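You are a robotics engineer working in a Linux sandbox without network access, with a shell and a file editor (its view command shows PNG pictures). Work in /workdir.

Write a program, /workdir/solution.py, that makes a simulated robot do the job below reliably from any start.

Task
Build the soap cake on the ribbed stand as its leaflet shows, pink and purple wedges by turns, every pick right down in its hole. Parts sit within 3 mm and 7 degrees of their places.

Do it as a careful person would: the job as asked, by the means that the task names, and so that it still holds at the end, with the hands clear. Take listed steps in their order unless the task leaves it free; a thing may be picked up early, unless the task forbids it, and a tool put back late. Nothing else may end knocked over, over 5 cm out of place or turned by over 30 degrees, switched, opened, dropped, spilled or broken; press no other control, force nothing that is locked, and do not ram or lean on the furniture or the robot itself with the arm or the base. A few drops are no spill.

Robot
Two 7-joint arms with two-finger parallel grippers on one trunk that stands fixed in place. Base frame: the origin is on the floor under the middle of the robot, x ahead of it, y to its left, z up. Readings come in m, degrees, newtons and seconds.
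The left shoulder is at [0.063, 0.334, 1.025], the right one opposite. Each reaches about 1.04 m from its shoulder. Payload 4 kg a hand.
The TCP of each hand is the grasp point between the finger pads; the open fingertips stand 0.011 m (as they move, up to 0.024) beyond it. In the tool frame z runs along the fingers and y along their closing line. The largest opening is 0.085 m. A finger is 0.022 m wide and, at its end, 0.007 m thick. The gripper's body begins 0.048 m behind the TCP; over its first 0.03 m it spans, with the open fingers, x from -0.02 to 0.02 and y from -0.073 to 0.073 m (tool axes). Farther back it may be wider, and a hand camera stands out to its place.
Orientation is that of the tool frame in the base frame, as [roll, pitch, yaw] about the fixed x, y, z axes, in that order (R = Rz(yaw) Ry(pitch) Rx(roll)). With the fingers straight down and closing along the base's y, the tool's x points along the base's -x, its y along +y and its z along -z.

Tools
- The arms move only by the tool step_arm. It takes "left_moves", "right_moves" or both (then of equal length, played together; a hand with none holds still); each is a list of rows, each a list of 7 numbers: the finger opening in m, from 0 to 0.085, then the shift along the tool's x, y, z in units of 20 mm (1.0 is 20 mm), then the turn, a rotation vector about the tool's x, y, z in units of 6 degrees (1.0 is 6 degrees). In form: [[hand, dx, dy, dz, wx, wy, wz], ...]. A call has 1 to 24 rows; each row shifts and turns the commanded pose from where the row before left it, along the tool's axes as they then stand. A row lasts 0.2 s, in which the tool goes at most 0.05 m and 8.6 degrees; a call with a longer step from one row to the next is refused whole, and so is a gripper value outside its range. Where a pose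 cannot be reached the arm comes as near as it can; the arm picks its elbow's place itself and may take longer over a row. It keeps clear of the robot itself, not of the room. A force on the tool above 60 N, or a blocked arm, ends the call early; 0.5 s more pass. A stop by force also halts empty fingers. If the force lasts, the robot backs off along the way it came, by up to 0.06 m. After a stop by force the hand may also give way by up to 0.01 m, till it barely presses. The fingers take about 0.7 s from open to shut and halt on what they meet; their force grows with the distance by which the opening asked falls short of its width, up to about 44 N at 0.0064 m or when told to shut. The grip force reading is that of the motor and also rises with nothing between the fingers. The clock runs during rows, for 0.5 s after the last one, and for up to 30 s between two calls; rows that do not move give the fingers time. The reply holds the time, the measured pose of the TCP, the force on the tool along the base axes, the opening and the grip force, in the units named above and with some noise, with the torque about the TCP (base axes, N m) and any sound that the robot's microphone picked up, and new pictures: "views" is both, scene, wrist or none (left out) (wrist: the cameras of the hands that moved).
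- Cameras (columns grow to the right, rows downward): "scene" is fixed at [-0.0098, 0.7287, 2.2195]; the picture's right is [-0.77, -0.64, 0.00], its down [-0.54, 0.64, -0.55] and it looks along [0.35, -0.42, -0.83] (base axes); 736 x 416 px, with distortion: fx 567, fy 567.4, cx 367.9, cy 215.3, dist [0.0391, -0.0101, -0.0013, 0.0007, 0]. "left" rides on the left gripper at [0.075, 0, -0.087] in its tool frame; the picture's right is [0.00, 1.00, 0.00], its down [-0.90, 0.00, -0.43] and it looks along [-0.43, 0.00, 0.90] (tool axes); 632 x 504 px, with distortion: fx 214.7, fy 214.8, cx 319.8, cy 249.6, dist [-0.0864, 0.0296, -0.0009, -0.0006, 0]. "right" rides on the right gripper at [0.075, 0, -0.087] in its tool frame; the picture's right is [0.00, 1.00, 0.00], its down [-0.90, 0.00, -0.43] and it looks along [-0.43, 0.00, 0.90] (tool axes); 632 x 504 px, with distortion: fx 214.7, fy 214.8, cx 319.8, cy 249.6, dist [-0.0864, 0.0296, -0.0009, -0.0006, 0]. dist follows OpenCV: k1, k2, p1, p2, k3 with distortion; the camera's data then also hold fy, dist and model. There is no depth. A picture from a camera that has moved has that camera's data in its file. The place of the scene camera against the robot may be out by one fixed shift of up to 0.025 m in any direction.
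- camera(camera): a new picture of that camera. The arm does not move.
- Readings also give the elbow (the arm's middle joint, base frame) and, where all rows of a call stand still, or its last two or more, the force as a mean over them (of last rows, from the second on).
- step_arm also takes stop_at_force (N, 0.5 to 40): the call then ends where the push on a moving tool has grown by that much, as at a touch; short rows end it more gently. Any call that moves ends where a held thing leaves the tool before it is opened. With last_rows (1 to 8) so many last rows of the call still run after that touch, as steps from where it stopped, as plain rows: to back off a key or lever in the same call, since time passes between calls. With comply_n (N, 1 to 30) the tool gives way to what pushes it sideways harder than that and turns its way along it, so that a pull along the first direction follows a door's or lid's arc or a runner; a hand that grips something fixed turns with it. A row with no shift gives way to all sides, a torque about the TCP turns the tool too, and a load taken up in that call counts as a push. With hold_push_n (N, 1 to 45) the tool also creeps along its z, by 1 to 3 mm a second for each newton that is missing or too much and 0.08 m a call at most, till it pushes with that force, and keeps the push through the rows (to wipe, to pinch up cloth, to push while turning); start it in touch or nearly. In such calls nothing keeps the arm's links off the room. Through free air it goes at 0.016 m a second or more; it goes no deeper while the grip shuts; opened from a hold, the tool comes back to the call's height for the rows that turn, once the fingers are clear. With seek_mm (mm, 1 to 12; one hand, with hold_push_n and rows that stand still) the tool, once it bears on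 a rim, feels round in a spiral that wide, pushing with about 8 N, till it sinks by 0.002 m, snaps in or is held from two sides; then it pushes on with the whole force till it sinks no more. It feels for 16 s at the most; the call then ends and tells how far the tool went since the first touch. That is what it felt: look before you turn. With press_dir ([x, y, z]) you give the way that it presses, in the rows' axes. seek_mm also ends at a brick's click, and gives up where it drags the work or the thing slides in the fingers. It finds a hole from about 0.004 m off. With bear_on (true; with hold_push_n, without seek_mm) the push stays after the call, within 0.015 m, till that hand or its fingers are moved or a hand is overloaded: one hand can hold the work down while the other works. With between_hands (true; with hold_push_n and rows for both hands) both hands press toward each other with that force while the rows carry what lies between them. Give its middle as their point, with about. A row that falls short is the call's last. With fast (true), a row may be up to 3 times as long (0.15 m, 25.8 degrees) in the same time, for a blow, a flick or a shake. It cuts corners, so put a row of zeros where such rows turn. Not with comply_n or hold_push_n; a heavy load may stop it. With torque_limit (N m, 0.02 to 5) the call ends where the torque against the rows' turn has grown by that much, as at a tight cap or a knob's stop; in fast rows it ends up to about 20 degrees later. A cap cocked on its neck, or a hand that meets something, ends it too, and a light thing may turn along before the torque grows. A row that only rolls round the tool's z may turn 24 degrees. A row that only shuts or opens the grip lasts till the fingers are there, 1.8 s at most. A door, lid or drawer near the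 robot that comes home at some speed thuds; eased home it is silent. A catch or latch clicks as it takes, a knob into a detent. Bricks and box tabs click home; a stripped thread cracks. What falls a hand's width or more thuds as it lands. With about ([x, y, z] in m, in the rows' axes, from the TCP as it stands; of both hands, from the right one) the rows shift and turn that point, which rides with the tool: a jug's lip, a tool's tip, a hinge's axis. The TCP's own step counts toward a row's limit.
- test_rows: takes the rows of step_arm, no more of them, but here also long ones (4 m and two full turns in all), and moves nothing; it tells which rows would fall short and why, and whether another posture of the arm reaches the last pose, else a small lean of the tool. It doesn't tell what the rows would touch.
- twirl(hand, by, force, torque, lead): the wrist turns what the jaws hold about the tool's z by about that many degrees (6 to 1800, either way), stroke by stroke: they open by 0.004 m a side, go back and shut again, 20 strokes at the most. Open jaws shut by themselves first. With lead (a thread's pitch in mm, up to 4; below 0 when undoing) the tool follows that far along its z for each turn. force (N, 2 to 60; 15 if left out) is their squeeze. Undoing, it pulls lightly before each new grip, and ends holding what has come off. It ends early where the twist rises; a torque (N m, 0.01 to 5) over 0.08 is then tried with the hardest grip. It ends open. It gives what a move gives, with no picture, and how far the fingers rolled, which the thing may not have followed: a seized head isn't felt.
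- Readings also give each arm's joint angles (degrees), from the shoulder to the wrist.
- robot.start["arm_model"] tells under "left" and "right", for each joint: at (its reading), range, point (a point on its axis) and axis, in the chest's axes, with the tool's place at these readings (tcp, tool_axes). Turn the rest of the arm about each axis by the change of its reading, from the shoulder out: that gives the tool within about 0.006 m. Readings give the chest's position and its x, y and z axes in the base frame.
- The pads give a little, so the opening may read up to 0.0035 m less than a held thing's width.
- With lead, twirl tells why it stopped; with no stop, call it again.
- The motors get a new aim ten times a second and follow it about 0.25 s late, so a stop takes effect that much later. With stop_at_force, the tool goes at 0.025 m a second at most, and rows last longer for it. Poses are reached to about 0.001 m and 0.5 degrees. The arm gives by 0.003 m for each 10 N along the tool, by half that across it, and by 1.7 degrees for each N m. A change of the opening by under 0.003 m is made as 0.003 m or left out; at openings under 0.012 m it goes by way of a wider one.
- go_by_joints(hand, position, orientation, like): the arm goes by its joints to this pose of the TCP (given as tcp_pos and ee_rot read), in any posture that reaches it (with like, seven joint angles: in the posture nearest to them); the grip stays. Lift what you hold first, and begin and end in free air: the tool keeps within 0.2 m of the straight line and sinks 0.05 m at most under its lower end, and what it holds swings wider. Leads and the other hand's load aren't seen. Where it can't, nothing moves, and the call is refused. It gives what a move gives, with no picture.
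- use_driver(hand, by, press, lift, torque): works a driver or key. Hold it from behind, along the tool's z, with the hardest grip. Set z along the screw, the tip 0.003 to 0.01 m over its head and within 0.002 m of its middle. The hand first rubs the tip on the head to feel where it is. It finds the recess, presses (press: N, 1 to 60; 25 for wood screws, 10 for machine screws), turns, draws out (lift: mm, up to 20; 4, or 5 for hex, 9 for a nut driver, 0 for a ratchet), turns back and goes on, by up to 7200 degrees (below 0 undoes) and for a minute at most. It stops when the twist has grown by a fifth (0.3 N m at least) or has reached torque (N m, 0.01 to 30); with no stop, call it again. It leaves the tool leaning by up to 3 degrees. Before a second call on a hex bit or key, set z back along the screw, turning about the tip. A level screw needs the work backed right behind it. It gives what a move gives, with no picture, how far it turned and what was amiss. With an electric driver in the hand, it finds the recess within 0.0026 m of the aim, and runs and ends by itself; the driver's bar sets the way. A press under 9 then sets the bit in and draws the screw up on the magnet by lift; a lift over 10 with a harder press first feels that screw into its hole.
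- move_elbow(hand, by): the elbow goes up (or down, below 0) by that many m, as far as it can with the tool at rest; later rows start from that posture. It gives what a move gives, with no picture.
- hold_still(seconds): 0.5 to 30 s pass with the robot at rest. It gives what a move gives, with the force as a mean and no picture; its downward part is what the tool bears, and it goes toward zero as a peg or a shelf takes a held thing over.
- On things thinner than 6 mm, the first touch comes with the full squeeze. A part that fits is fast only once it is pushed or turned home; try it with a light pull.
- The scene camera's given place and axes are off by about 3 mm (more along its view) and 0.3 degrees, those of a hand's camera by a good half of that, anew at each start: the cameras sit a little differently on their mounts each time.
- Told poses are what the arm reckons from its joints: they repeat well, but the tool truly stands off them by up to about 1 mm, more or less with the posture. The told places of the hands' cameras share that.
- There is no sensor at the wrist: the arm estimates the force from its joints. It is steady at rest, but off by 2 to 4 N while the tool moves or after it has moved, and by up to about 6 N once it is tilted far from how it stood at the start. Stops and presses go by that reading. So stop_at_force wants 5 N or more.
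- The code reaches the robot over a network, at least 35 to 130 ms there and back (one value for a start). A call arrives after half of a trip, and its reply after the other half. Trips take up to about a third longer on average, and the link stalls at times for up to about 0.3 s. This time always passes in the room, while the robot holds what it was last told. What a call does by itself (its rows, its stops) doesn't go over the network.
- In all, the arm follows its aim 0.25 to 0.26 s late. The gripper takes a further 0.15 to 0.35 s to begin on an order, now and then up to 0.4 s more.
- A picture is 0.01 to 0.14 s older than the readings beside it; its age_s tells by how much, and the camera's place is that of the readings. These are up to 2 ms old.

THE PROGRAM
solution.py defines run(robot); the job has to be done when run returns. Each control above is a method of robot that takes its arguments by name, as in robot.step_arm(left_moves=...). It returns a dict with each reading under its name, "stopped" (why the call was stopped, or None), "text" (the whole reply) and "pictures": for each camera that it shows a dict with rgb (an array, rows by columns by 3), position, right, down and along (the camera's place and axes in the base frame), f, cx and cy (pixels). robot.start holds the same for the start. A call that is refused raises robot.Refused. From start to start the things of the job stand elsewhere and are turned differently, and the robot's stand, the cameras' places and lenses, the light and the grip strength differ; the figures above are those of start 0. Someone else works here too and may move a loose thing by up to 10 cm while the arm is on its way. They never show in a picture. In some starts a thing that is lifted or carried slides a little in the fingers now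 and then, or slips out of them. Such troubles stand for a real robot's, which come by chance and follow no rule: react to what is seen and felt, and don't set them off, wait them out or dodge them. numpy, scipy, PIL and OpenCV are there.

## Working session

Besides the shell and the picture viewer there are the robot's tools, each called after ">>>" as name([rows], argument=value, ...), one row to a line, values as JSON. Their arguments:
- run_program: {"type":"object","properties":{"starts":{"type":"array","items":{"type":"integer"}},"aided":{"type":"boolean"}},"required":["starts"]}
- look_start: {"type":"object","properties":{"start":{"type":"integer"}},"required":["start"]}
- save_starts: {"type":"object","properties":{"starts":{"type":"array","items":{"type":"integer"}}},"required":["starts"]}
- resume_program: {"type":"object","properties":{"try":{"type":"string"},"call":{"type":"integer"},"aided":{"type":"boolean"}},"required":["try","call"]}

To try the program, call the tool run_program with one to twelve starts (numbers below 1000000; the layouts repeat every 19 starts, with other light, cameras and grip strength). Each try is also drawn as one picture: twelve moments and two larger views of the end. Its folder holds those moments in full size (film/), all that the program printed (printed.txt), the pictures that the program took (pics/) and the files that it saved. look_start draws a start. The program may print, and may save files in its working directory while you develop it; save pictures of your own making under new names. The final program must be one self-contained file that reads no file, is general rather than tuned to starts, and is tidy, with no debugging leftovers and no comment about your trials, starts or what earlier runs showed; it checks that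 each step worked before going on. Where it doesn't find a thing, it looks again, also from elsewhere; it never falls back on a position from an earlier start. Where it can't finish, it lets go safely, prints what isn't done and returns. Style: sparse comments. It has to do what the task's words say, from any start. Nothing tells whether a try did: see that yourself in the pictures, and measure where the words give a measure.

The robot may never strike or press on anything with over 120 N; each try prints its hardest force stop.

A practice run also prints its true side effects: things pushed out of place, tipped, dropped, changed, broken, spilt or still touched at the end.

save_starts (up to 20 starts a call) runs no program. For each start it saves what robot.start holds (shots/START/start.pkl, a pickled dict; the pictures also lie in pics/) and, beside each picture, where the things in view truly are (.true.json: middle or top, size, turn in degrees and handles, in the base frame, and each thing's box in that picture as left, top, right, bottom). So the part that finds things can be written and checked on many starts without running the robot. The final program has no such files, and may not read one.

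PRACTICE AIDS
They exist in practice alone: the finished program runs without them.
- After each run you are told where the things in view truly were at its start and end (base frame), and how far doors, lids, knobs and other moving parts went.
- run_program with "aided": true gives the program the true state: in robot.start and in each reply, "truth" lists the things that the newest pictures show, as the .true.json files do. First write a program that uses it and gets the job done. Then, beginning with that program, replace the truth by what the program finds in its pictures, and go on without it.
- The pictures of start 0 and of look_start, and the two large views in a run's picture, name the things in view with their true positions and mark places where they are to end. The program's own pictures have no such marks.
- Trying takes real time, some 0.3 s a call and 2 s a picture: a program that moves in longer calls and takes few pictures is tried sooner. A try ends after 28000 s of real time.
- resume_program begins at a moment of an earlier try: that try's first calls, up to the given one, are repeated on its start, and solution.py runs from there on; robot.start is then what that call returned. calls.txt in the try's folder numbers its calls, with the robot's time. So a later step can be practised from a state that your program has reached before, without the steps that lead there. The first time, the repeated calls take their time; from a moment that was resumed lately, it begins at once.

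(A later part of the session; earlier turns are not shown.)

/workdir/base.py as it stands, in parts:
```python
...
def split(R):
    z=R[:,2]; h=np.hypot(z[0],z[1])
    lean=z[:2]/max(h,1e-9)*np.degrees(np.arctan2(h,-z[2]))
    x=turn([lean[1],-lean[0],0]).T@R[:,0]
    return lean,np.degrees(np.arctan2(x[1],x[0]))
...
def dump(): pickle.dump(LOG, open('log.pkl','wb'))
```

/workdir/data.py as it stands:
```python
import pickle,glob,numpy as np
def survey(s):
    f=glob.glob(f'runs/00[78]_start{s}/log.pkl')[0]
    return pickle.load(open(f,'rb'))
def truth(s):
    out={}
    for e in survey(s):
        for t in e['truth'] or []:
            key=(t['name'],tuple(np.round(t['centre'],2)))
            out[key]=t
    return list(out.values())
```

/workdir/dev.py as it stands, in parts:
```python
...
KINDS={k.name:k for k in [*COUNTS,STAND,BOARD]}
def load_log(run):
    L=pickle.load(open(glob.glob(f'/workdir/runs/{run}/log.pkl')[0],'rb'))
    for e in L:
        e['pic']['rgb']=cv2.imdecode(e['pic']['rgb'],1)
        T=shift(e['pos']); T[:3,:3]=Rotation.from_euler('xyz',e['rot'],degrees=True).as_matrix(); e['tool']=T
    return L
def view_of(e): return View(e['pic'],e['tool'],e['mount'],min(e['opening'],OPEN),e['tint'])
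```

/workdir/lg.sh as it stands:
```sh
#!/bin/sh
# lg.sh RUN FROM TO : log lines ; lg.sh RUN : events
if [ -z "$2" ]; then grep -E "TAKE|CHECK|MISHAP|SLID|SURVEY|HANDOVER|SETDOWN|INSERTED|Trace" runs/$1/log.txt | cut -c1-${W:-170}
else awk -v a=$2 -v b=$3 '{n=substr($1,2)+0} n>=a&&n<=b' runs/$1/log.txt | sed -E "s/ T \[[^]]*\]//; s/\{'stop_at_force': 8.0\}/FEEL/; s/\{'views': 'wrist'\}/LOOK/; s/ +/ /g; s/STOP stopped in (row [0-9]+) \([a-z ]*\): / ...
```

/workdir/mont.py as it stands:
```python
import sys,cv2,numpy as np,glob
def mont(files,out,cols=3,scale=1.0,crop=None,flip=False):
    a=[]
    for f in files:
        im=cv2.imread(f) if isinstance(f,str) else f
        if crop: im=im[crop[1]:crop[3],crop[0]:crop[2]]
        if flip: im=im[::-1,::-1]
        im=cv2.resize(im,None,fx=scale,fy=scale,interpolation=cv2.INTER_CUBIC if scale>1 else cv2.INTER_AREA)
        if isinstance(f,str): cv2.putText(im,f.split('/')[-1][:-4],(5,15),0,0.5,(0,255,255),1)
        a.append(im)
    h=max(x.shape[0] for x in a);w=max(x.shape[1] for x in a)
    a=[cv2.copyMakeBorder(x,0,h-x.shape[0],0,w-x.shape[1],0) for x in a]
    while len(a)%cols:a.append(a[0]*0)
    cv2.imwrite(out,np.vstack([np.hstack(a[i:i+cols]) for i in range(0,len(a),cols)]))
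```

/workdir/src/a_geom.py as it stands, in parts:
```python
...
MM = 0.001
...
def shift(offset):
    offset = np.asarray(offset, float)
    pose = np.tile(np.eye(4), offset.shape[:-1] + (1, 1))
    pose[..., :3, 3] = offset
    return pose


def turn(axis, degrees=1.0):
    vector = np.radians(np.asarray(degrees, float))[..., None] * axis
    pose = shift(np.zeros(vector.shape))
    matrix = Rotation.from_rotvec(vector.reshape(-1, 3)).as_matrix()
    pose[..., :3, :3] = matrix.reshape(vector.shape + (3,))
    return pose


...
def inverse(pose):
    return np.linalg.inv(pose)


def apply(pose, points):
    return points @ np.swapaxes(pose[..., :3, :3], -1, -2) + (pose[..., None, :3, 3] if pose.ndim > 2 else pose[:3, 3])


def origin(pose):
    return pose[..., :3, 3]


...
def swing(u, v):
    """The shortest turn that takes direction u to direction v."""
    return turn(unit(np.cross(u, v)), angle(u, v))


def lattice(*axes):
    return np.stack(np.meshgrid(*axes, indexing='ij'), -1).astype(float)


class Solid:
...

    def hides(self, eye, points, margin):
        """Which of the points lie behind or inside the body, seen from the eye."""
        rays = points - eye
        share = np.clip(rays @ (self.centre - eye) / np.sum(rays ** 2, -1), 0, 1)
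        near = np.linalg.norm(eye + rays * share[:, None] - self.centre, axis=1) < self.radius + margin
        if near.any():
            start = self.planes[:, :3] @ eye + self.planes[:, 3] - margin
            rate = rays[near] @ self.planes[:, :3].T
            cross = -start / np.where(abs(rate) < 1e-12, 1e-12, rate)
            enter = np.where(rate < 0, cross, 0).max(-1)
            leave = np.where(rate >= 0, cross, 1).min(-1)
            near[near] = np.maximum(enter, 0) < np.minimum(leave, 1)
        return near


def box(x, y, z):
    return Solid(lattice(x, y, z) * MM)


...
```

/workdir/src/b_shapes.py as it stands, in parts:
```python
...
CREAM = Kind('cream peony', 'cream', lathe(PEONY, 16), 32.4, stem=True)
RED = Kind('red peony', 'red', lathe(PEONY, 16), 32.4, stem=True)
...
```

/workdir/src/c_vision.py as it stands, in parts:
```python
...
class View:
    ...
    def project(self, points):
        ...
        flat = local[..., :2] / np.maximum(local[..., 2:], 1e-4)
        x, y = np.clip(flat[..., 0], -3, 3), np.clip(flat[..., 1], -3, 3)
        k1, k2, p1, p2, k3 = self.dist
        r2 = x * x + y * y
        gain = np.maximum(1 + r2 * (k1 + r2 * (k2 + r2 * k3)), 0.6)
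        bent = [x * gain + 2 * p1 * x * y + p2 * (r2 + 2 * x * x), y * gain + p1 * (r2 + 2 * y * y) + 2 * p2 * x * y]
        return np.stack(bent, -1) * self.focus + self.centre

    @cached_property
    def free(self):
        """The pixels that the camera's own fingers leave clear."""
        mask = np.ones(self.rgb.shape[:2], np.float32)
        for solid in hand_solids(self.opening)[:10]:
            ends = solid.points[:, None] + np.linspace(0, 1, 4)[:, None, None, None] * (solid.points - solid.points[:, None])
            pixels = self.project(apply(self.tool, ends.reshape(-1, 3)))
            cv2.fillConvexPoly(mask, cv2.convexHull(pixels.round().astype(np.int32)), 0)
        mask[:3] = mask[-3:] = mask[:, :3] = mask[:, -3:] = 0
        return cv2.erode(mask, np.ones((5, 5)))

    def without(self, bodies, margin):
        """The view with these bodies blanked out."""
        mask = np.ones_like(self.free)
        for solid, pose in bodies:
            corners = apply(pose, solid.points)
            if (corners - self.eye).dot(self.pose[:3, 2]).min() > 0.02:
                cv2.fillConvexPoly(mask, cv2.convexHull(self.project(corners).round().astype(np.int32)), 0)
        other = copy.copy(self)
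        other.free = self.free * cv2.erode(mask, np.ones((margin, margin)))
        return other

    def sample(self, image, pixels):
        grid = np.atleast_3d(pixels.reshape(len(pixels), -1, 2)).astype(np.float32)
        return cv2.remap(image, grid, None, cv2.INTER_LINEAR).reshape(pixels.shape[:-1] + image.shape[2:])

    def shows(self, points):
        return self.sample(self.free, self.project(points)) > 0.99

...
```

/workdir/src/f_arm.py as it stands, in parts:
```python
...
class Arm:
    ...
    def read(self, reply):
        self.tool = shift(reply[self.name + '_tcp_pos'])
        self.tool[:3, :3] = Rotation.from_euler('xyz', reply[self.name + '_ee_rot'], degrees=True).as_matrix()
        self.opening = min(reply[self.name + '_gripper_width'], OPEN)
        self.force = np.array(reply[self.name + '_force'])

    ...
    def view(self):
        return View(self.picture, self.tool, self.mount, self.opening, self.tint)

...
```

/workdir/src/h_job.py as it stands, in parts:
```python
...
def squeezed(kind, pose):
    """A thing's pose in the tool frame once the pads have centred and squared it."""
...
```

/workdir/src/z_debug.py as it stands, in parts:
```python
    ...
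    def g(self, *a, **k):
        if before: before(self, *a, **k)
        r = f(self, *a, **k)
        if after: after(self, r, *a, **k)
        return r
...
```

```bash
cd /workdir && ./lg.sh 011_start1 271 305; echo; ./lg.sh 011_start13 | sed -n '20,40p'
```

```text
[271] 515s r rows 11 at [720.2 -90.4 899.2] w 85.2 F [0.1, -1.3, -2.0] q [ 26 47 4 67 7 46 -27] 
[272] 516s r rows 1 LOOK at [720.2 -90.3 899.4] w 85.2 F [0.1, -1.2, -2.1] q [ 26 47 4 67 7 46 -27] 
[273] 518s r rows 11 at [ 719.8 -280.2 900.6] w 85.2 F [-0.1, -1.6, -0.7] q [ 4 41 -1 79 5 38 -8] 
[274] 519s r rows 1 LOOK at [ 719.8 -280.1 900.5] w 85.2 F [0.1, -1.5, -0.7] q [ 4 41 -1 79 5 38 -8] 
[275] 522s r rows 11 at [ 719.9 -479.4 901.2] w 85.2 F [-0.1, -0.6, -1.6] q [-20 43 -9 74 1 41 14] 
[276] 523s r rows 1 LOOK at [ 719.8 -479.5 901.1] w 85.2 F [0.0, -0.4, -1.6] q [-20 43 -8 74 1 41 14] 
[276] refit purple wedge 4 0.90 moved [ 0.25 -0.4 0.31] at [650.3 -72.21 792.52] err [-0.7 0.79 0.52] tilt 1.1/0 dyaw -0.2
[276] refit purple wedge 5 0.81 moved [-0.71 -0.95 0.54] at [651.04 5.69 793.1 ] err [-0.96 0.69 1.1 ] tilt 0.1/0 dyaw -0.0
[276] refit pink wedge 5 0.82 moved [-0.27 -0.51 -0.2 ] at [688.78 -89.22 792.76] err [-0.22 0.78 0.76] tilt 1.5/0 dyaw -0.7
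[276] refit pink wedge 5 0.87 moved [-0.11 -0.82 0.18] at [635.53 -34. 792.88] err [-0.47 1. 0.88] tilt 0.5/0 dyaw 0.3
[276] refit pink wedge 5 0.77 moved [-0.22 -0.58 0.56] at [690.13 20.72 793.02] err [0.13 0.72 1.02] tilt 0.6/0 dyaw -0.1
[276] refit pink wedge 5 0.72 moved [0.67 0.32 0.75] at [746.12 -33.03 793.31] err [ 0.12 -0.03 1.31] tilt 1.1/0 dyaw -0.1
[276] found stand 0.62 at [689.93 -33.68 758.35] tilt 0.0
[276] found pink wedge 1.00 at [745.45 -33.35 792.56] err [-0.55 -0.35 0.56] tilt 0.7/0 dyaw -0.6
[276] found pink wedge 1.00 at [690.35 21.31 792.46] err [0.35 1.31 0.46] tilt 0.1/0 dyaw 0.2
[276] found pink wedge 1.00 at [635.64 -33.19 792.7 ] err [-0.36 1.81 0.7 ] tilt 0.5/0 dyaw -0.6
[276] found pink wedge 1.00 at [689.05 -88.71 792.96] err [0.05 1.29 0.96] tilt 0.4/0 dyaw -0.6
[276] found purple wedge 1.00 at [651.75 6.64 792.56] err [-0.25 1.64 0.56] tilt 0.6/0 dyaw -0.3
[276] found purple wedge 1.00 at [650.05 -71.8 792.21] err [-0.95 1.2 0.21] tilt 0.5/0 dyaw -0.8
[276] found tall round soap 0.87 at [546.77 -30.09 777.67] tilt 0.0
[276] found purple wedge 0.86 at [ 553.27 -110.55 762.64] err [0.27 1.45 0.64] tilt 0.0/0 dyaw -0.1
[276] found purple wedge 0.58 at [730.62 -71.17 794.21] err [-0.38 -0.17 -0.79] tilt 0.0/5 dyaw 0.0
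[276] found fluted green soap 0.98 at [705.35 119.1 767.12] tilt 0.0
[276] found big yellow peony 0.72 at [ 823.29 -168.31 763.17] tilt 0.0
[276] found red peony 0.88 at [ 627.44 -358.9 752.35] err [0.44 2.1 0.35] tilt 40.8/41
[276] found red peony 0.87 at [ 801.13 -287.7 755.1 ] err [1.13 2.3 0.1 ] tilt 0.0/0
[276] found red peony 0.86 at [ 755.49 -354.4 755.15] err [0.49 2.6 0.15] tilt 0.0/0
[276] found red peony 0.81 at [ 706.19 -253.29 761.02] err [1.19 1.71 0.02] tilt 0.0/0
[276] found cream peony 0.80 at [622.69 299.99 755.02] err [ 0.69 -0.01 0.02] tilt 0.0/0
[276] found cream peony 0.79 at [634.43 48.83 756.58] err [ 0.43 -0.17 -0.42] tilt 160.1/164
[276] found cream peony 0.72 at [858.16 255.79 755.06] err [ 0.16 -0.21 0.06] tilt 0.0/0
[276] found cream peony 0.70 at [878.92 100.66 755.15] err [-0.08 -0.34 0.15] tilt 0.0/0
[276] TAKE purple wedge right at [730.62 -71.17 794.21] err [-0.38 -0.17 -0.79] tilt 0.0/5 dyaw 0.0 hand tilt 8
[277] 557s r rows 15 at [ 759.7 -161.9 850.2] w 59.2 F [0.0, -0.4, -0.7] q [ 8 64 -14 37 10 73 30] 
[278] 558s r rows 1 LOOK at [ 759.7 -161.9 850.2] w 59.2 F [0.2, -0.7, -0.6] q [ 8 64 -14 37 10 73 30] 
[279] 560s r rows 10 at [639.4 -42.3 880. ] w 59.2 F [0.7, 0.4, 0.6] q [ 18 50 -14 62 9 62 14] 
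[280] 561s r rows 1 LOOK at [639.4 -42.4 879.9] w 59.2 F [0.9, 0.4, 0.4] q [ 18 50 -14 62 9 62 14] 
[280] refit purple wedge 2 0.74 moved [-0.32 -0.17 0.09] at [730.31 -71.35 794.3 ] err [-0.69 -0.35 -0.7 ] tilt 0.1/5 dyaw 0.5
[281] 563s r rows 8 at [729.1 -72.5 859.8] w 59.2 F [-0.8, -2.2, -1.0] q [ 16 62 -14 39 9 73 22] 
[282] 564s r rows 1 LOOK at [729.1 -72.4 860. ] w 59.2 F [-0.8, -2.5, -1.0] q [ 16 62 -14 39 9 73 22] 
[282] refit purple wedge 1 0.85 moved [ 0.15 -0.11 -0.11] at [730.45 -71.46 794.19] err [-0.55 -0.46 -0.81] tilt 0.2/5 dyaw 0.5
[283] 567s r rows 12 FEEL at [729.6 -72.3 808.3] w 59.2 F [0.5, -0.6, 1.5] q [ 16 65 -13 42 10 66 22] 
[283] feel off [ 0.05 -0.17 -1.19] 0.24
[284] 568s r rows 1 LOOK at [729.7 -72.2 808.8] w 59.2 F [0.5, -0.8, 1.6] q [ 16 65 -13 42 10 66 22] 
[284] refit purple wedge 1 0.67 moved [-0.17 -0.58 -0.22] at [730.14 -71.93 794.08] err [-0.86 -0.93 -0.92] tilt 0.2/5 dyaw -0.9
[284] refit purple wedge 4 0.74 moved [ 0.12 0.04 -0.1 ] at [730.42 -71.31 794.2 ] err [-0.58 -0.31 -0.8 ] tilt 0.4/5 dyaw 0.4
[285] 570s r rows 1 at [729.4 -72.1 809. ] w 50.4 F [0.0, -2.7, -2.0] q [ 15 65 -13 42 9 67 22] 
[286] 571s r rows 5 at [729.6 -72.4 829.3] w 50.4 F [-1.2, -1.9, -2.5] q [ 15 64 -14 40 9 69 22] 
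[286] PUT purple wedge [730.01 -74.2 771.35]
[287] 574s r rows 9 at [ 757.8 -163.2 848.8] w 50.4 F [0.8, -2.2, -1.4] q [ 8 64 -13 37 9 74 29] 
[288] 575s r rows 1 LOOK at [ 757.8 -163.3 849.1] w 50.4 F [0.3, -0.9, -2.9] q [ 8 64 -13 37 9 74 29] 
[288] load at [ 758.54 -162.64 834.49] err [-1.46 0.36 -1.51] tilt 0.3/5 dyaw -0.3 SLID [-6.34 0.14 4.4 ] [ 0.02 -4.05 0.02] now at [ 754.56 -166.8 829.36] err [-5.44 -3.8 -6.64] tilt 4.3/5 
[289] 578s r rows 10 at [638.2 -73.4 877.9] w 50.4 F [0.9, -1.1, -1.8] q [ 15 48 -15 66 10 60 15] 
[290] 578s r rows 1 LOOK at [638.4 -73.7 878.4] w 50.4 F [0.9, -1.0, -1.3] q [ 15 48 -15 66 10 60 15] 
[290] load at [635.16 -77.15 858.65] err [-4.84 -4.15 -6.35] tilt 4.2/5 dyaw -0.3 SLID [ 3.1 0.13 -4.83] [ 0.04 -2.09 0.03] now at [637.01 -75.49 863.82] err [-2.99 -2.49 -1.18] tilt 6.3/5 d
[290] base seat [730.3 -73.71 771.01] yaw -44.9
[291] 581s r rows 8 at [728.9 -71.4 862.2] w 50.4 F [1.0, -2.2, -1.2] q [ 12 58 -16 51 9 60 22] 
[292] 582s r rows 1 LOOK at [729.1 -71.4 862.3] w 50.4 F [1.0, -2.6, -0.9] q [ 12 58 -16 50 9 61 22] 
[292] load at [728.91 -72. 847.56] err [-3.09 -2. -1.44] tilt 0.3/11 dyaw 0.1 SLID [-2.73 0.08 4.44] [0.01 1.48 0.02] now at [727.85 -73.2 842.6 ] err [-4.15 -3.2 -6.4 ] tilt 1.8/11 dyaw 0.1
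[292] base seat [730.27 -73.59 770.87] yaw -44.9
[293] 583s r rows 2 at [730. -69.6 866.6] w 50.4 F [2.1, -1.0, -1.0] q [ 14 59 -16 46 9 65 22] 
[294] 584s r rows 2 at [730.8 -70.6 867.4] w 50.4 F [1.9, -0.9, -1.8] q [ 14 59 -16 46 10 65 21] 
[295] 585s r rows 2 at [730.5 -68.9 867.2] w 50.4 F [2.3, -1.2, -1.1] q [ 14 59 -16 46 10 65 21] 
[296] 586s r rows 2 at [731. -70.6 866.6] w 50.4 F [1.3, -0.5, -0.6] q [ 14 59 -16 46 10 65 21] 
[297] 588s r rows 13 FEEL at [730.4 -70.9 848.8] w 50.4 F [0.2, -1.5, 0.0] q [ 14 60 -15 47 10 64 22] STOP row 8 the force on the tool changed by as much as was asked; the 
[297] feel off [-0.14 -0.95 27.81] 0.46
[298] 589s r rows 2 at [730.5 -70.7 851.7] w 50.4 F [-0.2, 0.1, -3.3] q [ 14 60 -15 47 10 64 22] 
[299] 590s r rows 2 FEEL at [729.6 -70.3 851.1] w 50.4 F [-0.7, -0.7, -2.1] q [ 13 60 -16 48 9 63 22] 
[299] feel off [-0.02 0.57 -0.7 ] 0.32
[300] 591s r rows 2 at [729.3 -71.2 852.5] w 50.4 F [-1.3, -0.5, -2.3] q [ 13 59 -16 48 10 62 21] 
[301] 592s r rows 2 at [730.1 -70.5 852.1] w 50.4 F [-1.5, -1.3, -1.6] q [ 14 60 -16 47 9 64 22] 
[302] 593s r rows 2 at [729.4 -71.7 851.5] w 50.4 F [-1.4, -0.7, -2.2] q [ 14 59 -15 48 10 63 21] 
[303] 594s r rows 2 at [729.3 -70.1 851.4] w 50.4 F [-0.2, -1.4, -2.5] q [ 14 60 -16 47 9 63 22] 
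[304] 596s r rows 24 FEEL at [729.5 -70. 848.7] w 50.4 F [-0.3, -1.3, 0.3] q [ 14 60 -16 47 9 63 22] STOP row 8 the force on the tool changed by as much as was asked; the 
[304] feel off [-0.12 0.87 41.71] 0.37
[305] 597s r rows 2 at [729.6 -70.2 851.5] w 50.4 F [0.9, -1.1, -4.0] q [ 14 60 -16 47 9 64 22] 

[209] TAKE purple wedge right at [ 530.6  -228.58  762.34] err [0.6  0.42 0.34] tilt 0.0/0 dyaw -0.2 hand tilt 8
[237] INSERTED calls 2 off [ 0.3  -0.6  -0.62] F [-1.8 -0.7  6.8]
[243] CHECK purple wedge [ 0.74  0.   -1.25] tilt 0.3 ok at [728.81 -23.7  791.8 ] err [-0.19  0.3  -0.2 ] tilt 0.3/0 dyaw -0.1
[243] TAKE purple wedge left at [546.94 -66.25 762.23] err [-0.06  0.75  0.23] tilt 0.0/0 dyaw 0.2 hand tilt 8
[257]  load at [639.35  54.62 862.7 ] err [-0.65 -0.38 -1.3 ] tilt 0.3/0 dyaw -0.2 SLID [-7.39 -0.11  5.06] [-0.   -6.47 -0.01] now at [634.71  59.47 856.77] err [-5.29  
[324] INSERTED calls 59 off [-2.54  2.53 -5.02] F [ 1.1  0.  -2.2]
[330] CHECK purple wedge [ 1.7   2.63 -0.44] tilt 1.0 REJECTED at [728.31  56.56 792.75] err [-3.69  4.56 -2.25] tilt 1.0/5 dyaw 3.8
[330] TAKE purple wedge left at [728.31  56.56 792.75] err [-3.69  4.56 -2.25] tilt 1.0/5 dyaw 3.8 hand tilt 7
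[344]  load at [638.69  54.25 863.39] err [-0.31  1.25 -0.61] tilt 0.1/6 dyaw 0.2 SLID [-6.5  -0.1   5.96] [-0.02 -3.43 -0.  ] now at [634.73  58.31 856.64] err [-4.27  5
[410] MISHAP the purple wedge does not go into its place
[411] SETDOWN
[417] SURVEY
[443] TAKE purple wedge left at [565.04 -67.94 762.19] err [ 0.04  1.06 -0.81] tilt 0.0/0 dyaw 0.6 hand tilt 15
[457]  load at [639.51  54.45 861.95] err [-0.49  0.45 -2.05] tilt 0.2/0 dyaw -0.3 SLID [-7.45 -0.13  4.51] [-0.03 -8.42  0.  ] now at [635.3   58.77 855.67] err [-4.7   
[487] INSERTED calls 23 off [-2.25  1.47 -5.53] F [-0.6  1.8  0.6]
[493] MISHAP the purple wedge did not stay in its place
[496] SURVEY
[522] TAKE purple wedge left at [731.21  52.74 792.79] err [-0.79  1.74 -2.21] tilt 0.0/5 dyaw 0.8 hand tilt 8
[537]  load at [759.69 143.82 832.46] err [-1.31  0.82 -1.54] tilt 0.0/5 dyaw 0.3 SLID [-6.16 -0.09  4.26] [-0.01 -4.52 -0.  ] now at [755.82 147.78 827.4 ] err [-5.18  4
[599] INSERTED calls 58 off [-2.64  2.61 -3.29] F [-2.8  3.2  2.8]
[605] MISHAP the purple wedge did not stay in its place
```

```bash
cd /workdir && python - <<'E'
p='/workdir/src/a_geom.py'; s=open(p).read()
old=s[s.index("    def hides("):s.index("def box(")]
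s=s.replace(old,'''    def entry(self, eye, rays, margin):
        """At what share of its length each ray enters the body; infinite where it passes by."""
        start = self.planes[:, :3] @ eye + self.planes[:, 3] - margin
        rate = rays @ self.planes[:, :3].T
        cross = -start / np.where(abs(rate) < 1e-12, 1e-12, rate)
        enter = np.where(rate < 0, cross, 0).max(-1, initial=0)
        return np.where(enter < np.where(rate >= 0, cross, np.inf).min(-1), enter, np.inf)

    def hides(self, eye, points, margin):
        """Which of the points lie behind or inside the body, seen from the eye."""
        rays = points - eye
        share = np.clip(rays @ (self.centre - eye) / np.sum(rays ** 2, -1), 0, 1)
        near = np.linalg.norm(eye + rays * share[:, None] - self.centre, axis=1) < self.radius + margin
        if near.any():
            near[near] = self.entry(eye, rays[near], margin) < 1
        return near


''')
open(p,'w').write(s)
p='/workdir/src/c_vision.py'; s=open(p).read()
s=s.replace('''    def without(self, bodies, margin):''','''    @cached_property
    def detail(self):
        """The fine pattern of light and dark, whatever the lighting."""
        light = np.log(self.rgb.mean(-1) + 4)
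        return np.tanh(6 * (cv2.GaussianBlur(light, (0, 0), 0.8) - cv2.GaussianBlur(light, (0, 0), 2.5)))

    def without(self, bodies, margin):''')
s+='''

class Skin:
    """The pattern on a thing in the hand, by which it is found again after a slide."""

    def __init__(self, view, kind, pose):
        eye, body = apply(inverse(pose), view.eye), kind.body
        span = np.linspace(-body.radius, body.radius, 56)
        rays = body.centre - eye + apply(swing(Z, body.centre - eye), lattice(span, span, [0]).reshape(-1, 3))
        rays = rays[np.isfinite(body.entry(eye, rays, -2.5 * MM))]
        points = eye + rays * body.entry(eye, rays, 0)[:, None]
        self.hub, self.points = body.centre, points[view.shows(apply(pose, points))]
        self.pattern = view.sample(view.detail, view.project(apply(pose, self.points)))

    def likeness(self, view, holds):
        pixels = view.project(apply(view.tool @ holds, self.points))
        free = view.sample(view.free, pixels)
        seen = view.sample(view.detail, pixels) * free
        return seen @ self.pattern / np.sqrt(np.sum(seen ** 2, 1) * (free @ self.pattern ** 2 + np.sum(self.pattern ** 2)) / 2 + 1e-9)

    def track(self, view, hold):
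        """The hold that the picture shows, and how sure that is. A thing can only slide and turn between the pads."""
        def holds(slides):
            centre = apply(hold, self.hub)
            return shift(centre + slides[:, :3] * MM) @ turn(Y, slides[:, 3]) @ shift(-centre) @ hold

        def climb(slide):
            for step in (1, 0.5, 0.5, 0.25, 0.125):
                slides = slide + step * lattice([-1, 0, 1], [-0.5, 0, 0.5], [-1, 0, 1], [-2, 0, 2]).reshape(-1, 4)
                merit = self.likeness(view, holds(slides)) - 0.0005 * slides[:, 3] ** 2 - 0.01 * slides[:, 1] ** 2
                slide = slides[merit.argmax()]
            return merit.max(), slide

        slides = lattice(np.arange(-26, 27.0), [0], np.arange(-12, 31.0), [0]).reshape(-1, 4)
        merit = self.likeness(view, holds(slides))
        return [climb(slide) for slide in (np.zeros(4), slides[merit.argmax()])], holds
'''
open(p,'w').write(s)
E
cat > t9.py <<'E'
from dev import *
import itertools
from multiprocessing import Pool
def carries(d):
    L=load_log(d);out=[]
    for held,G in itertools.groupby(enumerate(L),lambda e:e[1]['load'] and e[1]['load'][0]):
        if not held: continue
        G=list(G);ref=L[G[0][0]-1];G=[g[1] for g in G];k=KINDS[held]
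        if ref['name']!=G[0]['name']: continue
        cands=[p for n,p in ref['things'] if n==held];pose=min(cands,key=lambda p:np.linalg.norm(origin(p)-origin(ref['tool'])))
        out.append((ref,pose,k,G))
    return out
def true_centre(e,k,p):
    c=apply(p,np.array([0,0,0.003]) if k in(CREAM,RED) else k.body.centre)
    C=[t for t in e['truth'] or [] if k.name.split()[0] in t['name']]
    if not C: return np.full(3,np.nan)
    b=min(C,key=lambda t:np.linalg.norm(c-t['centre']));w=(np.array(b['centre'])-c)/MM
    return w@e['tool'][:3,:3] if np.linalg.norm(w)<40 else np.full(3,np.nan)
def one(d):
    cv2.setNumThreads(1);R=[]
    for ref,pose,k,G in carries(d):
        S=Skin(view_of(ref),k,pose);h=squeezed(k,inverse(ref['tool'])@pose);b0=true_centre(ref,k,pose)
        for e in G:
            (a,b),_=S.track(view_of(e),h)
            R.append((d,e['n'],k.colour,true_centre(e,k,e['tool']@h)-b0,a,b))
    return R
if __name__=='__main__':
    D=[d[5:] for r in sys.argv[1:] for d in sorted(glob.glob(f'runs/{r}*'))]
    with Pool(2) as p: R=sum(p.map(one,D,1),[])
    pickle.dump(R,open('v/track.pkl','wb'))
    for c in('pink','purple','cream','red','ivory','green','yellow'):
        A=[r for r in R if r[2]==c and not np.linalg.norm(r[3])>2.2]
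        a=np.array([r[4][1] for r in A]);m=np.array([r[4][0] for r in A])
        print(c,len(A),'merit',np.percentile(m,[0,10,50]).round(2),'mean',a.mean(0).round(2),'std',a.std(0).round(2),'max',abs(a).max(0))
    for r in R:
        if np.linalg.norm(r[3])>2.2 or r[5][0]>r[4][0]+0.02 or np.linalg.norm(r[4][1][:3])>1.5: print(r[0][4:],r[1],r[2],'true',r[3].round(1),'| %.2f'%r[4][0],r[4][1].round(1),'| %.2f'%r[5][0],r[5][1].round(1))
E
export OMP_NUM_THREADS=1 OPENBLAS_NUM_THREADS=1; time python t9.py 010 011
```

```text
pink 73 merit [0.7  0.81 0.9 ] mean [0.29 0.   0.1  0.1 ] std [0.68 0.31 0.64 0.73] max [2.25 0.75 1.75 2.25]
purple 116 merit [0.36 0.65 0.92] mean [-0.58 -0.06  0.52 -0.92] std [1.   0.24 0.88 1.75] max [2.375 0.625 2.375 4.75 ]
cream 41 merit [0.56 0.65 0.74] mean [-0.41 -0.08  0.62 -0.75] std [0.8  0.39 1.24 1.45] max [1.875  1.1875 2.375  4.5   ]
red 45 merit [0.72 0.79 0.89] mean [-0.42  0.06  0.32 -0.7 ] std [0.8  0.41 0.93 1.04] max [2.375  0.8125 2.375  3.    ]
ivory 12 merit [0.83 0.86 0.95] mean [-0.31  0.07  0.24 -0.58] std [0.68 0.26 0.48 0.8 ] max [1.625 0.375 1.125 2.5  ]
green 12 merit [0.89 0.89 0.94] mean [-0.14 -0.36  0.38 -0.12] std [0.33 0.11 0.68 0.52] max [0.75   0.5625 1.375  0.75  ]
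yellow 12 merit [0.72 0.74 0.8 ] mean [-0.29  0.45 -0.51 -0.92] std [1.   0.54 0.76 0.95] max [1.5    1.1875 1.375  2.25  ]
start0 116 pink true [ 2.3 -0.7  1.1] | 0.87 [ 2.4  0.2  2.  -1.2] | 0.92 [3.6 0.1 0.9 0. ]
start0 118 pink true [ 3.  -0.5  1.2] | 0.87 [ 2.4  0.2  2.  -1.2] | 0.93 [3.6 0.1 0.9 0. ]
start0 122 pink true [ 2.6 -0.8  1.1] | 0.86 [ 2.4  0.2  2.  -1.2] | 0.92 [3.6 0.1 0.9 0. ]
start0 385 cream true [ 0.2 -0.2  0.3] | 0.75 [-0.9  0.1  1.4 -1.8] | 0.75 [-1.9  0.1  2.4 -3. ]
start0 418 cream true [-0.2  0.7  3.5] | 0.61 [-0.4  0.4  2.4 -4.2] | 0.63 [-2.1  0.4  4.9 -3.8]
start0 424 cream true [ 0.7 -0.1  3.6] | 0.59 [-0.2  0.4  2.4 -3.8] | 0.61 [-2.   0.4  4.8 -3.8]
start0 457 cream true [-0.2  0.8  0.6] | 0.71 [-1.4  0.3  1.4 -2. ] | 0.71 [-1.4  0.3  1.4 -2. ]
start0 459 cream true [-0.7  1.3 -0.3] | 0.72 [-1.9  0.4  2.4 -0.2] | 0.72 [-1.9  0.4  2.4 -0.2]
start0 465 cream true [-0.   1.5 -0.2] | 0.70 [-1.9  0.4  2.4 -0.2] | 0.70 [-2.1  0.4  2.4 -1.5]
start0 494 cream true [ 0.2 -0.7  0.6] | 0.83 [ 0.9 -0.5 -1.1 -0.5] | 0.83 [ 0.9 -0.5 -1.1 -0.5]
start0 616 red true [0.6 1.  0. ] | 0.92 [-0.8  0.5  1.2 -0.5] | 0.92 [-0.8  0.5  1.2 -0.5]
start0 701 ivory true [nan nan nan] | 0.83 [-1.6  0.2  0.1 -2.5] | 0.83 [-1.6  0.2  0.1 -2.5]
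start1 214 purple true [-1.2  2.  -0.1] | 0.91 [ 0.1  0.4 -0.1 -0.2] | 0.91 [ 0.1  0.4 -0.1 -0.2]
start1 216 purple true [-1.7  1.4 -0.3] | 0.91 [ 0.1  0.4 -0.1 -0.2] | 0.91 [ 0.1  0.4 -0.1 -0.2]
start1 218 purple true [-1.7  1.7 -0.3] | 0.93 [ 0.1  0.4 -0.1 -0.2] | 0.93 [ 0.1  0.4 -0.1 -0.2]
start1 288 purple true [ 0.2  1.  -0.7] | 0.80 [-2.   0.2  1.4 -2.5] | 0.80 [-2.6  0.1  2.1 -2.5]
start1 290 purple true [ 0.   0.3 -0.4] | 0.80 [-2.1  0.2  1.4 -2.8] | 0.80 [-2.6  0.1  2.1 -2.5]
start1 292 purple true [-0.1  0.8 -0.3] | 0.79 [-2.   0.2  1.1 -2.8] | 0.79 [-2.   0.2  1.1 -2.8]
start1 367 purple true [-0.9 -1.4 -0.4] | 0.55 [-1.   0.   1.9  1.5] | 0.55 [-1.   0.   1.9  1.5]
start1 369 purple true [-1.3 -2.   0.3] | 0.57 [-1.4  0.   2.4  1.5] | 0.57 [-1.6 -0.1  2.9  1.8]
start1 371 purple true [-0.9 -1.   0.2] | 0.56 [-1.   0.   1.9  1.5] | 0.56 [-1.   0.   1.9  1.5]
start1 430 purple true [-2.4  1.6 -1.1] | 0.89 [-0.9 -0.2 -0.4  0. ] | 0.89 [-0.9 -0.2 -0.4  0. ]
start1 432 purple true [-2.8  1.4 -1.4] | 0.89 [-0.9 -0.2 -0.4  0. ] | 0.89 [-0.9 -0.2 -0.4  0. ]
start1 434 purple true [-2.3  1.4 -1.5] | 0.91 [-0.9 -0.2 -0.4  0. ] | 0.91 [-0.9 -0.2 -0.4  0. ]
start11 371 purple true [-0.4  0.   0.2] | 0.36 [ 1.1  0.6 -1.4 -4.8] | 0.43 [ 8.4 -0.1  3.1 -1.2]
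start11 373 purple true [-0.4  0.1 -0.4] | 0.38 [ 1.2  0.4 -1.4 -4.8] | 0.44 [ 8.4 -0.1  3.1 -1.2]
start11 375 purple true [-0.3 -0.1  0.1] | 0.39 [ 1.2  0.4 -1.4 -4.8] | 0.44 [ 8.5  0.1  3.  -1. ]
start11 493 cream true [-0.  -2.  -1.2] | 0.81 [-0.9 -0.3 -0.1 -1. ] | 0.81 [-0.9 -0.3 -0.1 -1. ]
start11 521 cream true [-0.8 -0.6  0.7] | 0.72 [-1.4  0.1  2.4 -2.2] | 0.74 [-3.8  0.1  5.6 -1.2]
start11 523 cream true [-0.6 -1.1  0.9] | 0.70 [-1.4  0.1  2.4 -2.8] | 0.72 [-3.   0.1  5.  -1. ]
start11 525 cream true [-0.4 -1.2  0.4] | 0.67 [-1.4  0.1  2.4 -2.5] | 0.70 [-3.5  0.1  5.5 -1.2]
start11 611 red true [-0.2 -0.1  0.7] | 0.94 [-1.  -0.1  1.1 -0.8] | 0.94 [-1.  -0.1  1.1 -0.8]
start11 727 yellow true [nan nan nan] | 0.78 [1.1 1.2 0.4 0.2] | 0.77 [ 1.9  1.2 -0.6  0.5]
start11 729 yellow true [nan nan nan] | 0.78 [1.2 1.2 0.2 0.5] | 0.78 [1.2 1.2 0.2 0.5]
start11 731 yellow true [nan nan nan] | 0.76 [1.4 1.2 0.1 0.8] | 0.76 [1.4 1.2 0.1 0.8]
start13 74 pink true [1.1 0.1 0.5] | 0.88 [ 1.1 -0.1  1.  -0.2] | 0.88 [ 1.1 -0.1  1.  -0.2]
start13 76 pink true [ 1.7 -0.2  0.5] | 0.87 [ 0.8 -0.1  1.8  0.2] | 0.87 [ 0.8 -0.1  1.8  0.2]
start13 78 pink true [ 1.  -0.6  0.7] | 0.87 [ 1.  -0.1  1.1 -0.5] | 0.87 [ 1.  -0.1  1.1 -0.5]
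start13 344 purple true [-1.1 -0.2 -0.3] | 0.39 [-2.4 -0.6 -0.5 -4.8] | 0.48 [-7.2 -0.3  6.6 -4.2]
start13 346 purple true [-0.7 -0.3 -0. ] | 0.36 [-2.4 -0.5 -0.5 -4.8] | 0.46 [-8.2 -0.3  8.6 -3.5]
start13 348 purple true [-0.8 -0.7 -0.2] | 0.39 [-2.4 -0.6 -0.4 -4.8] | 0.47 [-8.4 -0.2  8.6 -3.5]
start13 537 purple true [-0.3 -0.5 -0.9] | 0.72 [-2.4 -0.1  0.9 -3.2] | 0.72 [-2.9 -0.1  1.6 -3.2]
start13 539 purple true [-0.1 -0.1 -1.4] | 0.72 [-2.4 -0.1  0.9 -3.2] | 0.72 [-2.6 -0.1  1.1 -3.5]
start13 541 purple true [-0.2  0.3 -0.7] | 0.71 [-2.4 -0.1  0.9 -3.2] | 0.71 [-2.6 -0.1  1.1 -3.5]
start13 652 purple true [ 0.5 -0.4  1.1] | 0.67 [-2.4 -0.6  2.2 -4. ] | 0.70 [-4.  -0.3  4.2 -4.5]
start13 654 purple true [ 0.9 -0.5  0.5] | 0.67 [-2.4 -0.6  2.2 -4. ] | 0.70 [-4.  -0.3  4.2 -4.5]
start13 656 purple true [ 0.3 -0.4  1. ] | 0.66 [-2.4 -0.6  2.2 -4. ] | 0.69 [-4.  -0.3  4.2 -4.5]
start13 772 purple true [ 2.1 -0.2 -0.3] | 0.71 [-0.6 -0.1  1.6 -3. ] | 0.71 [-0.6 -0.1  1.6 -3. ]
start13 774 purple true [ 2.5 -0.6  0.6] | 0.71 [-0.6 -0.1  1.8 -2.8] | 0.71 [-0.6 -0.1  1.8 -2.8]
start13 776 purple true [ 2.4  0.  -0.2] | 0.70 [-0.6 -0.1  1.8 -2.8] | 0.70 [-0.6 -0.1  1.8 -2.8]
start13 885 purple true [ 1.4 -0.4 -1.6] | 0.63 [-2.4 -0.1  0.4 -2.8] | 0.68 [-4.5  0.2  2.1 -4.8]
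start13 887 purple true [ 0.8  0.3 -1.7] | 0.63 [-2.4 -0.1 -0.1 -3.8] | 0.68 [-4.4  0.2  2.1 -4.5]
start13 889 purple true [ 1.  -0.3 -1.8] | 0.63 [-2.4 -0.1  0.4 -2.8] | 0.67 [-4.5  0.2  2.2 -4.8]
start17 45 pink true [1.5 2.  0.2] | 0.90 [0.1 0.4 0.1 0. ] | 0.90 [0.1 0.4 0.1 0. ]
start17 47 pink true [1.6 1.7 0.2] | 0.91 [0.1 0.4 0.1 0. ] | 0.91 [0.1 0.4 0.1 0. ]
start17 101 pink true [-4.   0.   0.6] | 0.09 [1.1 0.8 1.1 1.5] | 0.84 [-4.9  0.2  0.4  0.5]
start17 154 purple true [ 3.1  0.5 -0.3] | 0.93 [ 1.6 -0.1  0.1  0. ] | 0.93 [ 1.6 -0.1  0.1  0. ]
start17 156 purple true [ 2.2 -0.5 -1.2] | 0.93 [ 1.5 -0.1  0.2 -0.2] | 0.93 [ 1.5 -0.1  0.2 -0.2]
start17 158 purple true [ 3.1 -0.3 -1. ] | 0.93 [ 1.6 -0.1  0.1  0. ] | 0.93 [ 1.6 -0.1  0.1  0. ]
start17 207 purple true [-2.3 -0.  20.3] | 0.29 [ 1.6  0.3  1.2 -0.2] | 0.89 [-2.2  0.2 20.4  0. ]
start2 145 pink true [-1.4 -0.1  3.5] | 0.93 [-0.9  0.2  2.4  3. ] | 0.93 [-0.9  0.1  2.6  3.2]
start2 147 pink true [-1.7 -0.2  3.3] | 0.93 [-0.9  0.2  2.4  3. ] | 0.93 [-0.9  0.2  2.4  3. ]
start2 205 pink true [4.2 0.7 2.6] | 0.10 [ 1.4 -0.8 -1.9  3. ] | 0.93 [ 4.4  0.9  3.4 -0.2]
start2 207 pink true [4.9 0.3 2.8] | 0.10 [ 1.4 -0.9 -2.2  2.2] | 0.93 [ 4.4  0.9  3.4 -0.2]
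start2 261 pink true [ 1.5 -0.  -0.3] | 0.95 [ 1.4  0.8 -0.6  0.2] | 0.95 [ 1.4  0.8 -0.6  0.2]
start2 263 pink true [ 1.2  0.7 -1.3] | 0.95 [ 1.6  0.8 -1.   0.2] | 0.95 [ 1.6  0.8 -1.   0.2]
start2 265 pink true [ 0.6  0.6 -1.1] | 0.95 [ 1.6  0.8 -0.9  0.5] | 0.95 [ 1.6  0.8 -0.9  0.5]
start2 294 pink true [-4.6  0.1 -0. ] | 0.94 [-2.4  0.1 -0.6  3. ] | 0.94 [-6.1  0.2  2.1  0.2]
start2 296 pink true [-4.1  0.8  0.8] | 0.91 [-2.4  0.1 -0.9  2.8] | 0.91 [-6.1  0.2  2.1  0.2]
start2 298 pink true [-4.   0.5 -0.1] | 0.94 [-2.4  0.1 -0.9  2.8] | 0.94 [-6.1  0.2  2.2  0.5]
start2 323 purple true [0.8 0.3 1.2] | 0.93 [ 1.4 -0.1  1.1  4.2] | 0.92 [ 1.8 -0.1  0.4  3.8]
start2 325 purple true [1.7 0.6 0.2] | 0.93 [1.2 0.1 1.2 4.2] | 0.92 [1.6 0.  0.4 3.5]
start2 327 purple true [1.4 0.9 1.1] | 0.93 [1.1 0.1 1.4 4. ] | 0.92 [ 1.8 -0.1  0.4  3.8]
start2 405 purple true [ 0.2 -0.4 -0.4] | 0.93 [-0.6 -0.5  1.6  0.2] | 0.93 [-0.6 -0.5  1.6  0.2]
start2 407 purple true [0.4 0.2 0.3] | 0.93 [-0.9 -0.5  1.9  0.2] | 0.93 [-0.9 -0.5  1.9  0.2]
start2 409 purple true [ 0.5 -0.2 -0. ] | 0.92 [-1.  -0.5  1.9 -0.2] | 0.92 [-1.  -0.5  1.9 -0.2]
start2 440 purple true [-0.5 -0.6  0.9] | 0.86 [-2.  -0.4  2.4 -2.2] | 0.86 [-2.8 -0.4  3.8 -1.8]
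start2 442 purple true [0.1 0.  0.5] | 0.85 [-2.1 -0.4  2.4 -2.5] | 0.86 [-3.4 -0.4  4.1 -2.2]
start2 444 purple true [-0.5 -0.5  0.3] | 0.85 [-2.2 -0.4  2.4 -2.8] | 0.85 [-3.4 -0.4  4.1 -2.2]
start2 476 purple true [ 1.7 -0.2  0.4] | 0.86 [-1.4 -0.1  2.4 -2.2] | 0.87 [-2.6 -0.2  4.6 -1.5]
start2 478 purple true [0.8 0.  0.9] | 0.84 [-1.4 -0.1  2.4 -2.2] | 0.84 [-3.4 -0.1  5.1 -2.2]
start2 480 purple true [ 1.3 -0.1  0.6] | 0.83 [-1.4 -0.1  2.1 -2.8] | 0.84 [-3.4 -0.1  5.1 -2.2]
start2 507 purple true [ 0.9  0.4 -0. ] | 0.85 [-1.1 -0.2  1.4 -2.8] | 0.86 [-1.9 -0.2  2.9 -1.8]
start2 509 purple true [ 1.9  0.2 -0.4] | 0.84 [-1.9 -0.2  1.9 -3.2] | 0.85 [-2.4 -0.2  3.2 -2.2]
start2 511 purple true [ 1.   0.1 -0.3] | 0.84 [-1.6 -0.2  1.6 -3.2] | 0.85 [-2.4 -0.2  3.2 -2.2]
start2 541 cream true [ 1.  -1.1  0.3] | 0.67 [-0.4 -0.2  2.4  0.5] | 0.67 [-0.5 -0.2  2.5  0.2]
start2 543 cream true [ 0.8 -0.8  0.9] | 0.67 [-0.5 -0.2  2.  -1. ] | 0.66 [-0.2 -0.2  2.1  0.8]
start2 545 cream true [ 0.6 -0.2  0.8] | 0.65 [-0.5 -0.2  2.1 -0.8] | 0.65 [-0.8 -0.2  2.6  0.2]
start2 572 cream true [-0.3 -1.2  1.5] | 0.74 [ 1.  -1.2 -0.8 -0.2] | 0.74 [ 1.2 -1.2 -0.4  2.8]
start2 574 cream true [ 0.1 -1.   1.7] | 0.73 [ 1.  -1.2 -0.8 -0.2] | 0.73 [ 1.6 -1.2 -1.1  1.8]
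start2 576 cream true [ 0.2 -2.   1.1] | 0.75 [ 1.9 -1.2 -1.4  2. ] | 0.75 [ 1.2 -1.2 -0.4  2.8]
start2 614 cream true [-0.4  1.  -0.1] | 0.78 [-0.5  0.4  1.4 -0.2] | 0.78 [-0.5  0.4  1.4 -0.2]
start2 618 cream true [-0.7  0.6  0.6] | 0.79 [-0.5  0.5  1.4 -0.2] | 0.79 [-0.5  0.5  1.4 -0.2]
start2 779 red true [-1.2  0.5  2. ] | 0.84 [-2.4  0.4  2.4  1. ] | 0.87 [-4.5  0.4  4.6 -0.8]
start2 781 red true [-0.9  1.   1.7] | 0.84 [-2.4  0.5  2.4  0.8] | 0.86 [-5.1  0.4  6.1  2.2]
start2 783 red true [-1.2  0.8  1.8] | 0.84 [-2.4  0.4  2.4  1. ] | 0.87 [-5.1  0.3  6.1  2.5]
start2 812 ivory true [nan nan nan] | 0.95 [-1.4  0.4  1.1 -0.5] | 0.95 [-1.4  0.4  1.1 -0.5]
start2 868 yellow true [nan nan nan] | 0.83 [-0.6  0.8 -1.4 -1.8] | 0.83 [-0.6  0.8 -1.4 -1.8]
start2 870 yellow true [nan nan nan] | 0.86 [-0.6  0.8 -1.2 -1.2] | 0.86 [-0.4  0.8 -1.4 -0.5]
start2 872 yellow true [nan nan nan] | 0.85 [-0.6  0.7 -1.2 -1.2] | 0.85 [-0.2  0.8 -1.6 -0.8]
start4 41 pink true [ 1.7 -1.  -1.6] | 0.91 [ 0.2 -0.2 -0.6  0.8] | 0.91 [ 0.2 -0.2 -0.6  0.8]
start4 43 pink true [ 1.5 -0.8 -1.8] | 0.94 [ 0.2 -0.2 -0.6  0.8] | 0.94 [ 0.2 -0.2 -0.6  0.8]
start4 45 pink true [ 1.8 -1.1 -2.1] | 0.91 [ 0.4 -0.2 -0.6  1.2] | 0.91 [ 0.4 -0.2 -0.6  1.2]
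start4 100 pink true [ 1.3 -1.  -1.6] | 0.90 [ 1.  -0.1  0.   0. ] | 0.90 [ 1.  -0.1  0.   0. ]
start4 130 pink true [-0.1 -0.5  0.2] | 0.87 [ 2.2 -0.6 -0.9  0.8] | 0.87 [-0.4 -0.5  2.6  0.8]
start4 132 pink true [0.8 0.2 0.8] | 0.86 [ 1.8 -0.6 -0.9 -0.2] | 0.87 [-0.4 -0.5  2.6  0.8]
start4 134 pink true [ 1.2 -0.   0.4] | 0.89 [ 2.  -0.6 -0.9  0. ] | 0.89 [-0.8 -0.4  2.9  0.5]
start4 289 purple true [-0.6 -0.7 -1. ] | 0.76 [-2.2 -0.2 -0.6 -3.2] | 0.78 [-3.1 -0.3  0.9 -2.8]
start4 291 purple true [-1.1 -0.5 -0.2] | 0.77 [-2.4 -0.2  0.1 -2.2] | 0.79 [-3.1 -0.3  0.9 -2.8]
start4 293 purple true [-0.6 -0.7 -0.5] | 0.78 [-2.4 -0.2  0.1 -2.5] | 0.79 [-3.1 -0.3  0.9 -2.8]
start4 424 purple true [ 0.1  1.  -1.2] | 0.65 [-2.4  0.1 -0.4 -2.8] | 0.72 [-4.4  0.   1.1 -4.8]
start4 426 purple true [-0.6  1.6 -1.6] | 0.67 [-2.4  0.1 -0.4 -2.8] | 0.73 [-4.4  0.   1.1 -4.8]
start4 428 purple true [-0.8  0.5 -1.2] | 0.66 [-2.4  0.1 -0.4 -2.8] | 0.72 [-4.4  0.   1.1 -4.8]
start4 594 cream true [-1.  -0.1  0.2] | 0.73 [-1.8 -0.2  1.9 -1.2] | 0.73 [-1.8 -0.2  1.9 -1.2]
start4 596 cream true [-0.3 -0.2  0.4] | 0.75 [-1.5 -0.1  1.5 -1. ] | 0.75 [-1.5 -0.1  1.5 -1. ]
start4 679 cream true [ 0.3 -0.1  0.6] | 0.59 [-0.8  0.2  1.9  2.8] | 0.60 [-10.5  -0.2  15.9   1.8]
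start4 683 cream true [-0.2  0.   0.6] | 0.56 [-1.   0.2  2.1  2.5] | 0.59 [-16.   -0.4  23.5   1. ]
start4 714 red true [-1.6  0.2  0.1] | 0.88 [-1.9 -0.1  1.4  0. ] | 0.88 [-1.6 -0.1  1.1  0.2]
start4 716 red true [-1.7  0.2 -0.6] | 0.92 [-1.9 -0.1  1.4  0. ] | 0.92 [-2.2 -0.1  2.1  0.8]
start4 718 red true [-1.4 -0.7 -0.3] | 0.90 [-2.1 -0.1  1.4 -1.2] | 0.90 [-2.4 -0.1  2.1  0.2]
start4 746 red true [ 0.4 -1.3 -1.6] | 0.83 [-1.1  0.6  1.1 -0.2] | 0.83 [-0.6  0.6 -0.1 -2.2]
start4 748 red true [ 0.8 -1.4 -1.6] | 0.84 [-1.2  0.5  1.2  0. ] | 0.84 [-1.2  0.5  1.2  0. ]
start4 773 red true [0.6 0.4 0.1] | 0.81 [-1.6 -0.5  0.9 -2.2] | 0.80 [-2.5 -0.4  3.   0.2]
start4 801 red true [-0.3  0.4 -2. ] | 0.93 [-0.4 -0.2 -2.1 -1.2] | 0.93 [-0.4 -0.2 -2.1 -1.2]
start4 803 red true [-0.8  0.4 -1.3] | 0.91 [-0.1 -0.1 -2.4 -1.2] | 0.91 [ 0.1 -0.1 -2.6 -0.8]
start4 805 red true [-0.3  0.2 -2. ] | 0.91 [-0.2 -0.2 -2.4 -1.8] | 0.91 [ 0.  -0.2 -2.5 -1. ]
start4 895 yellow true [nan nan nan] | 0.72 [-1.5 -0.1 -1.2 -0.8] | 0.73 [-1.8 -0.1 -1.4 -2.2]
start4 897 yellow true [nan nan nan] | 0.75 [-1.5 -0.1 -1.2 -0.8] | 0.75 [-1.9  0.  -1.1 -2. ]
start4 899 yellow true [nan nan nan] | 0.74 [-1.5  0.  -1.2 -0.8] | 0.75 [-1.8  0.  -1.4 -2.2]
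real	1m13.848s
user	1m59.499s
sys	0m19.529s
```

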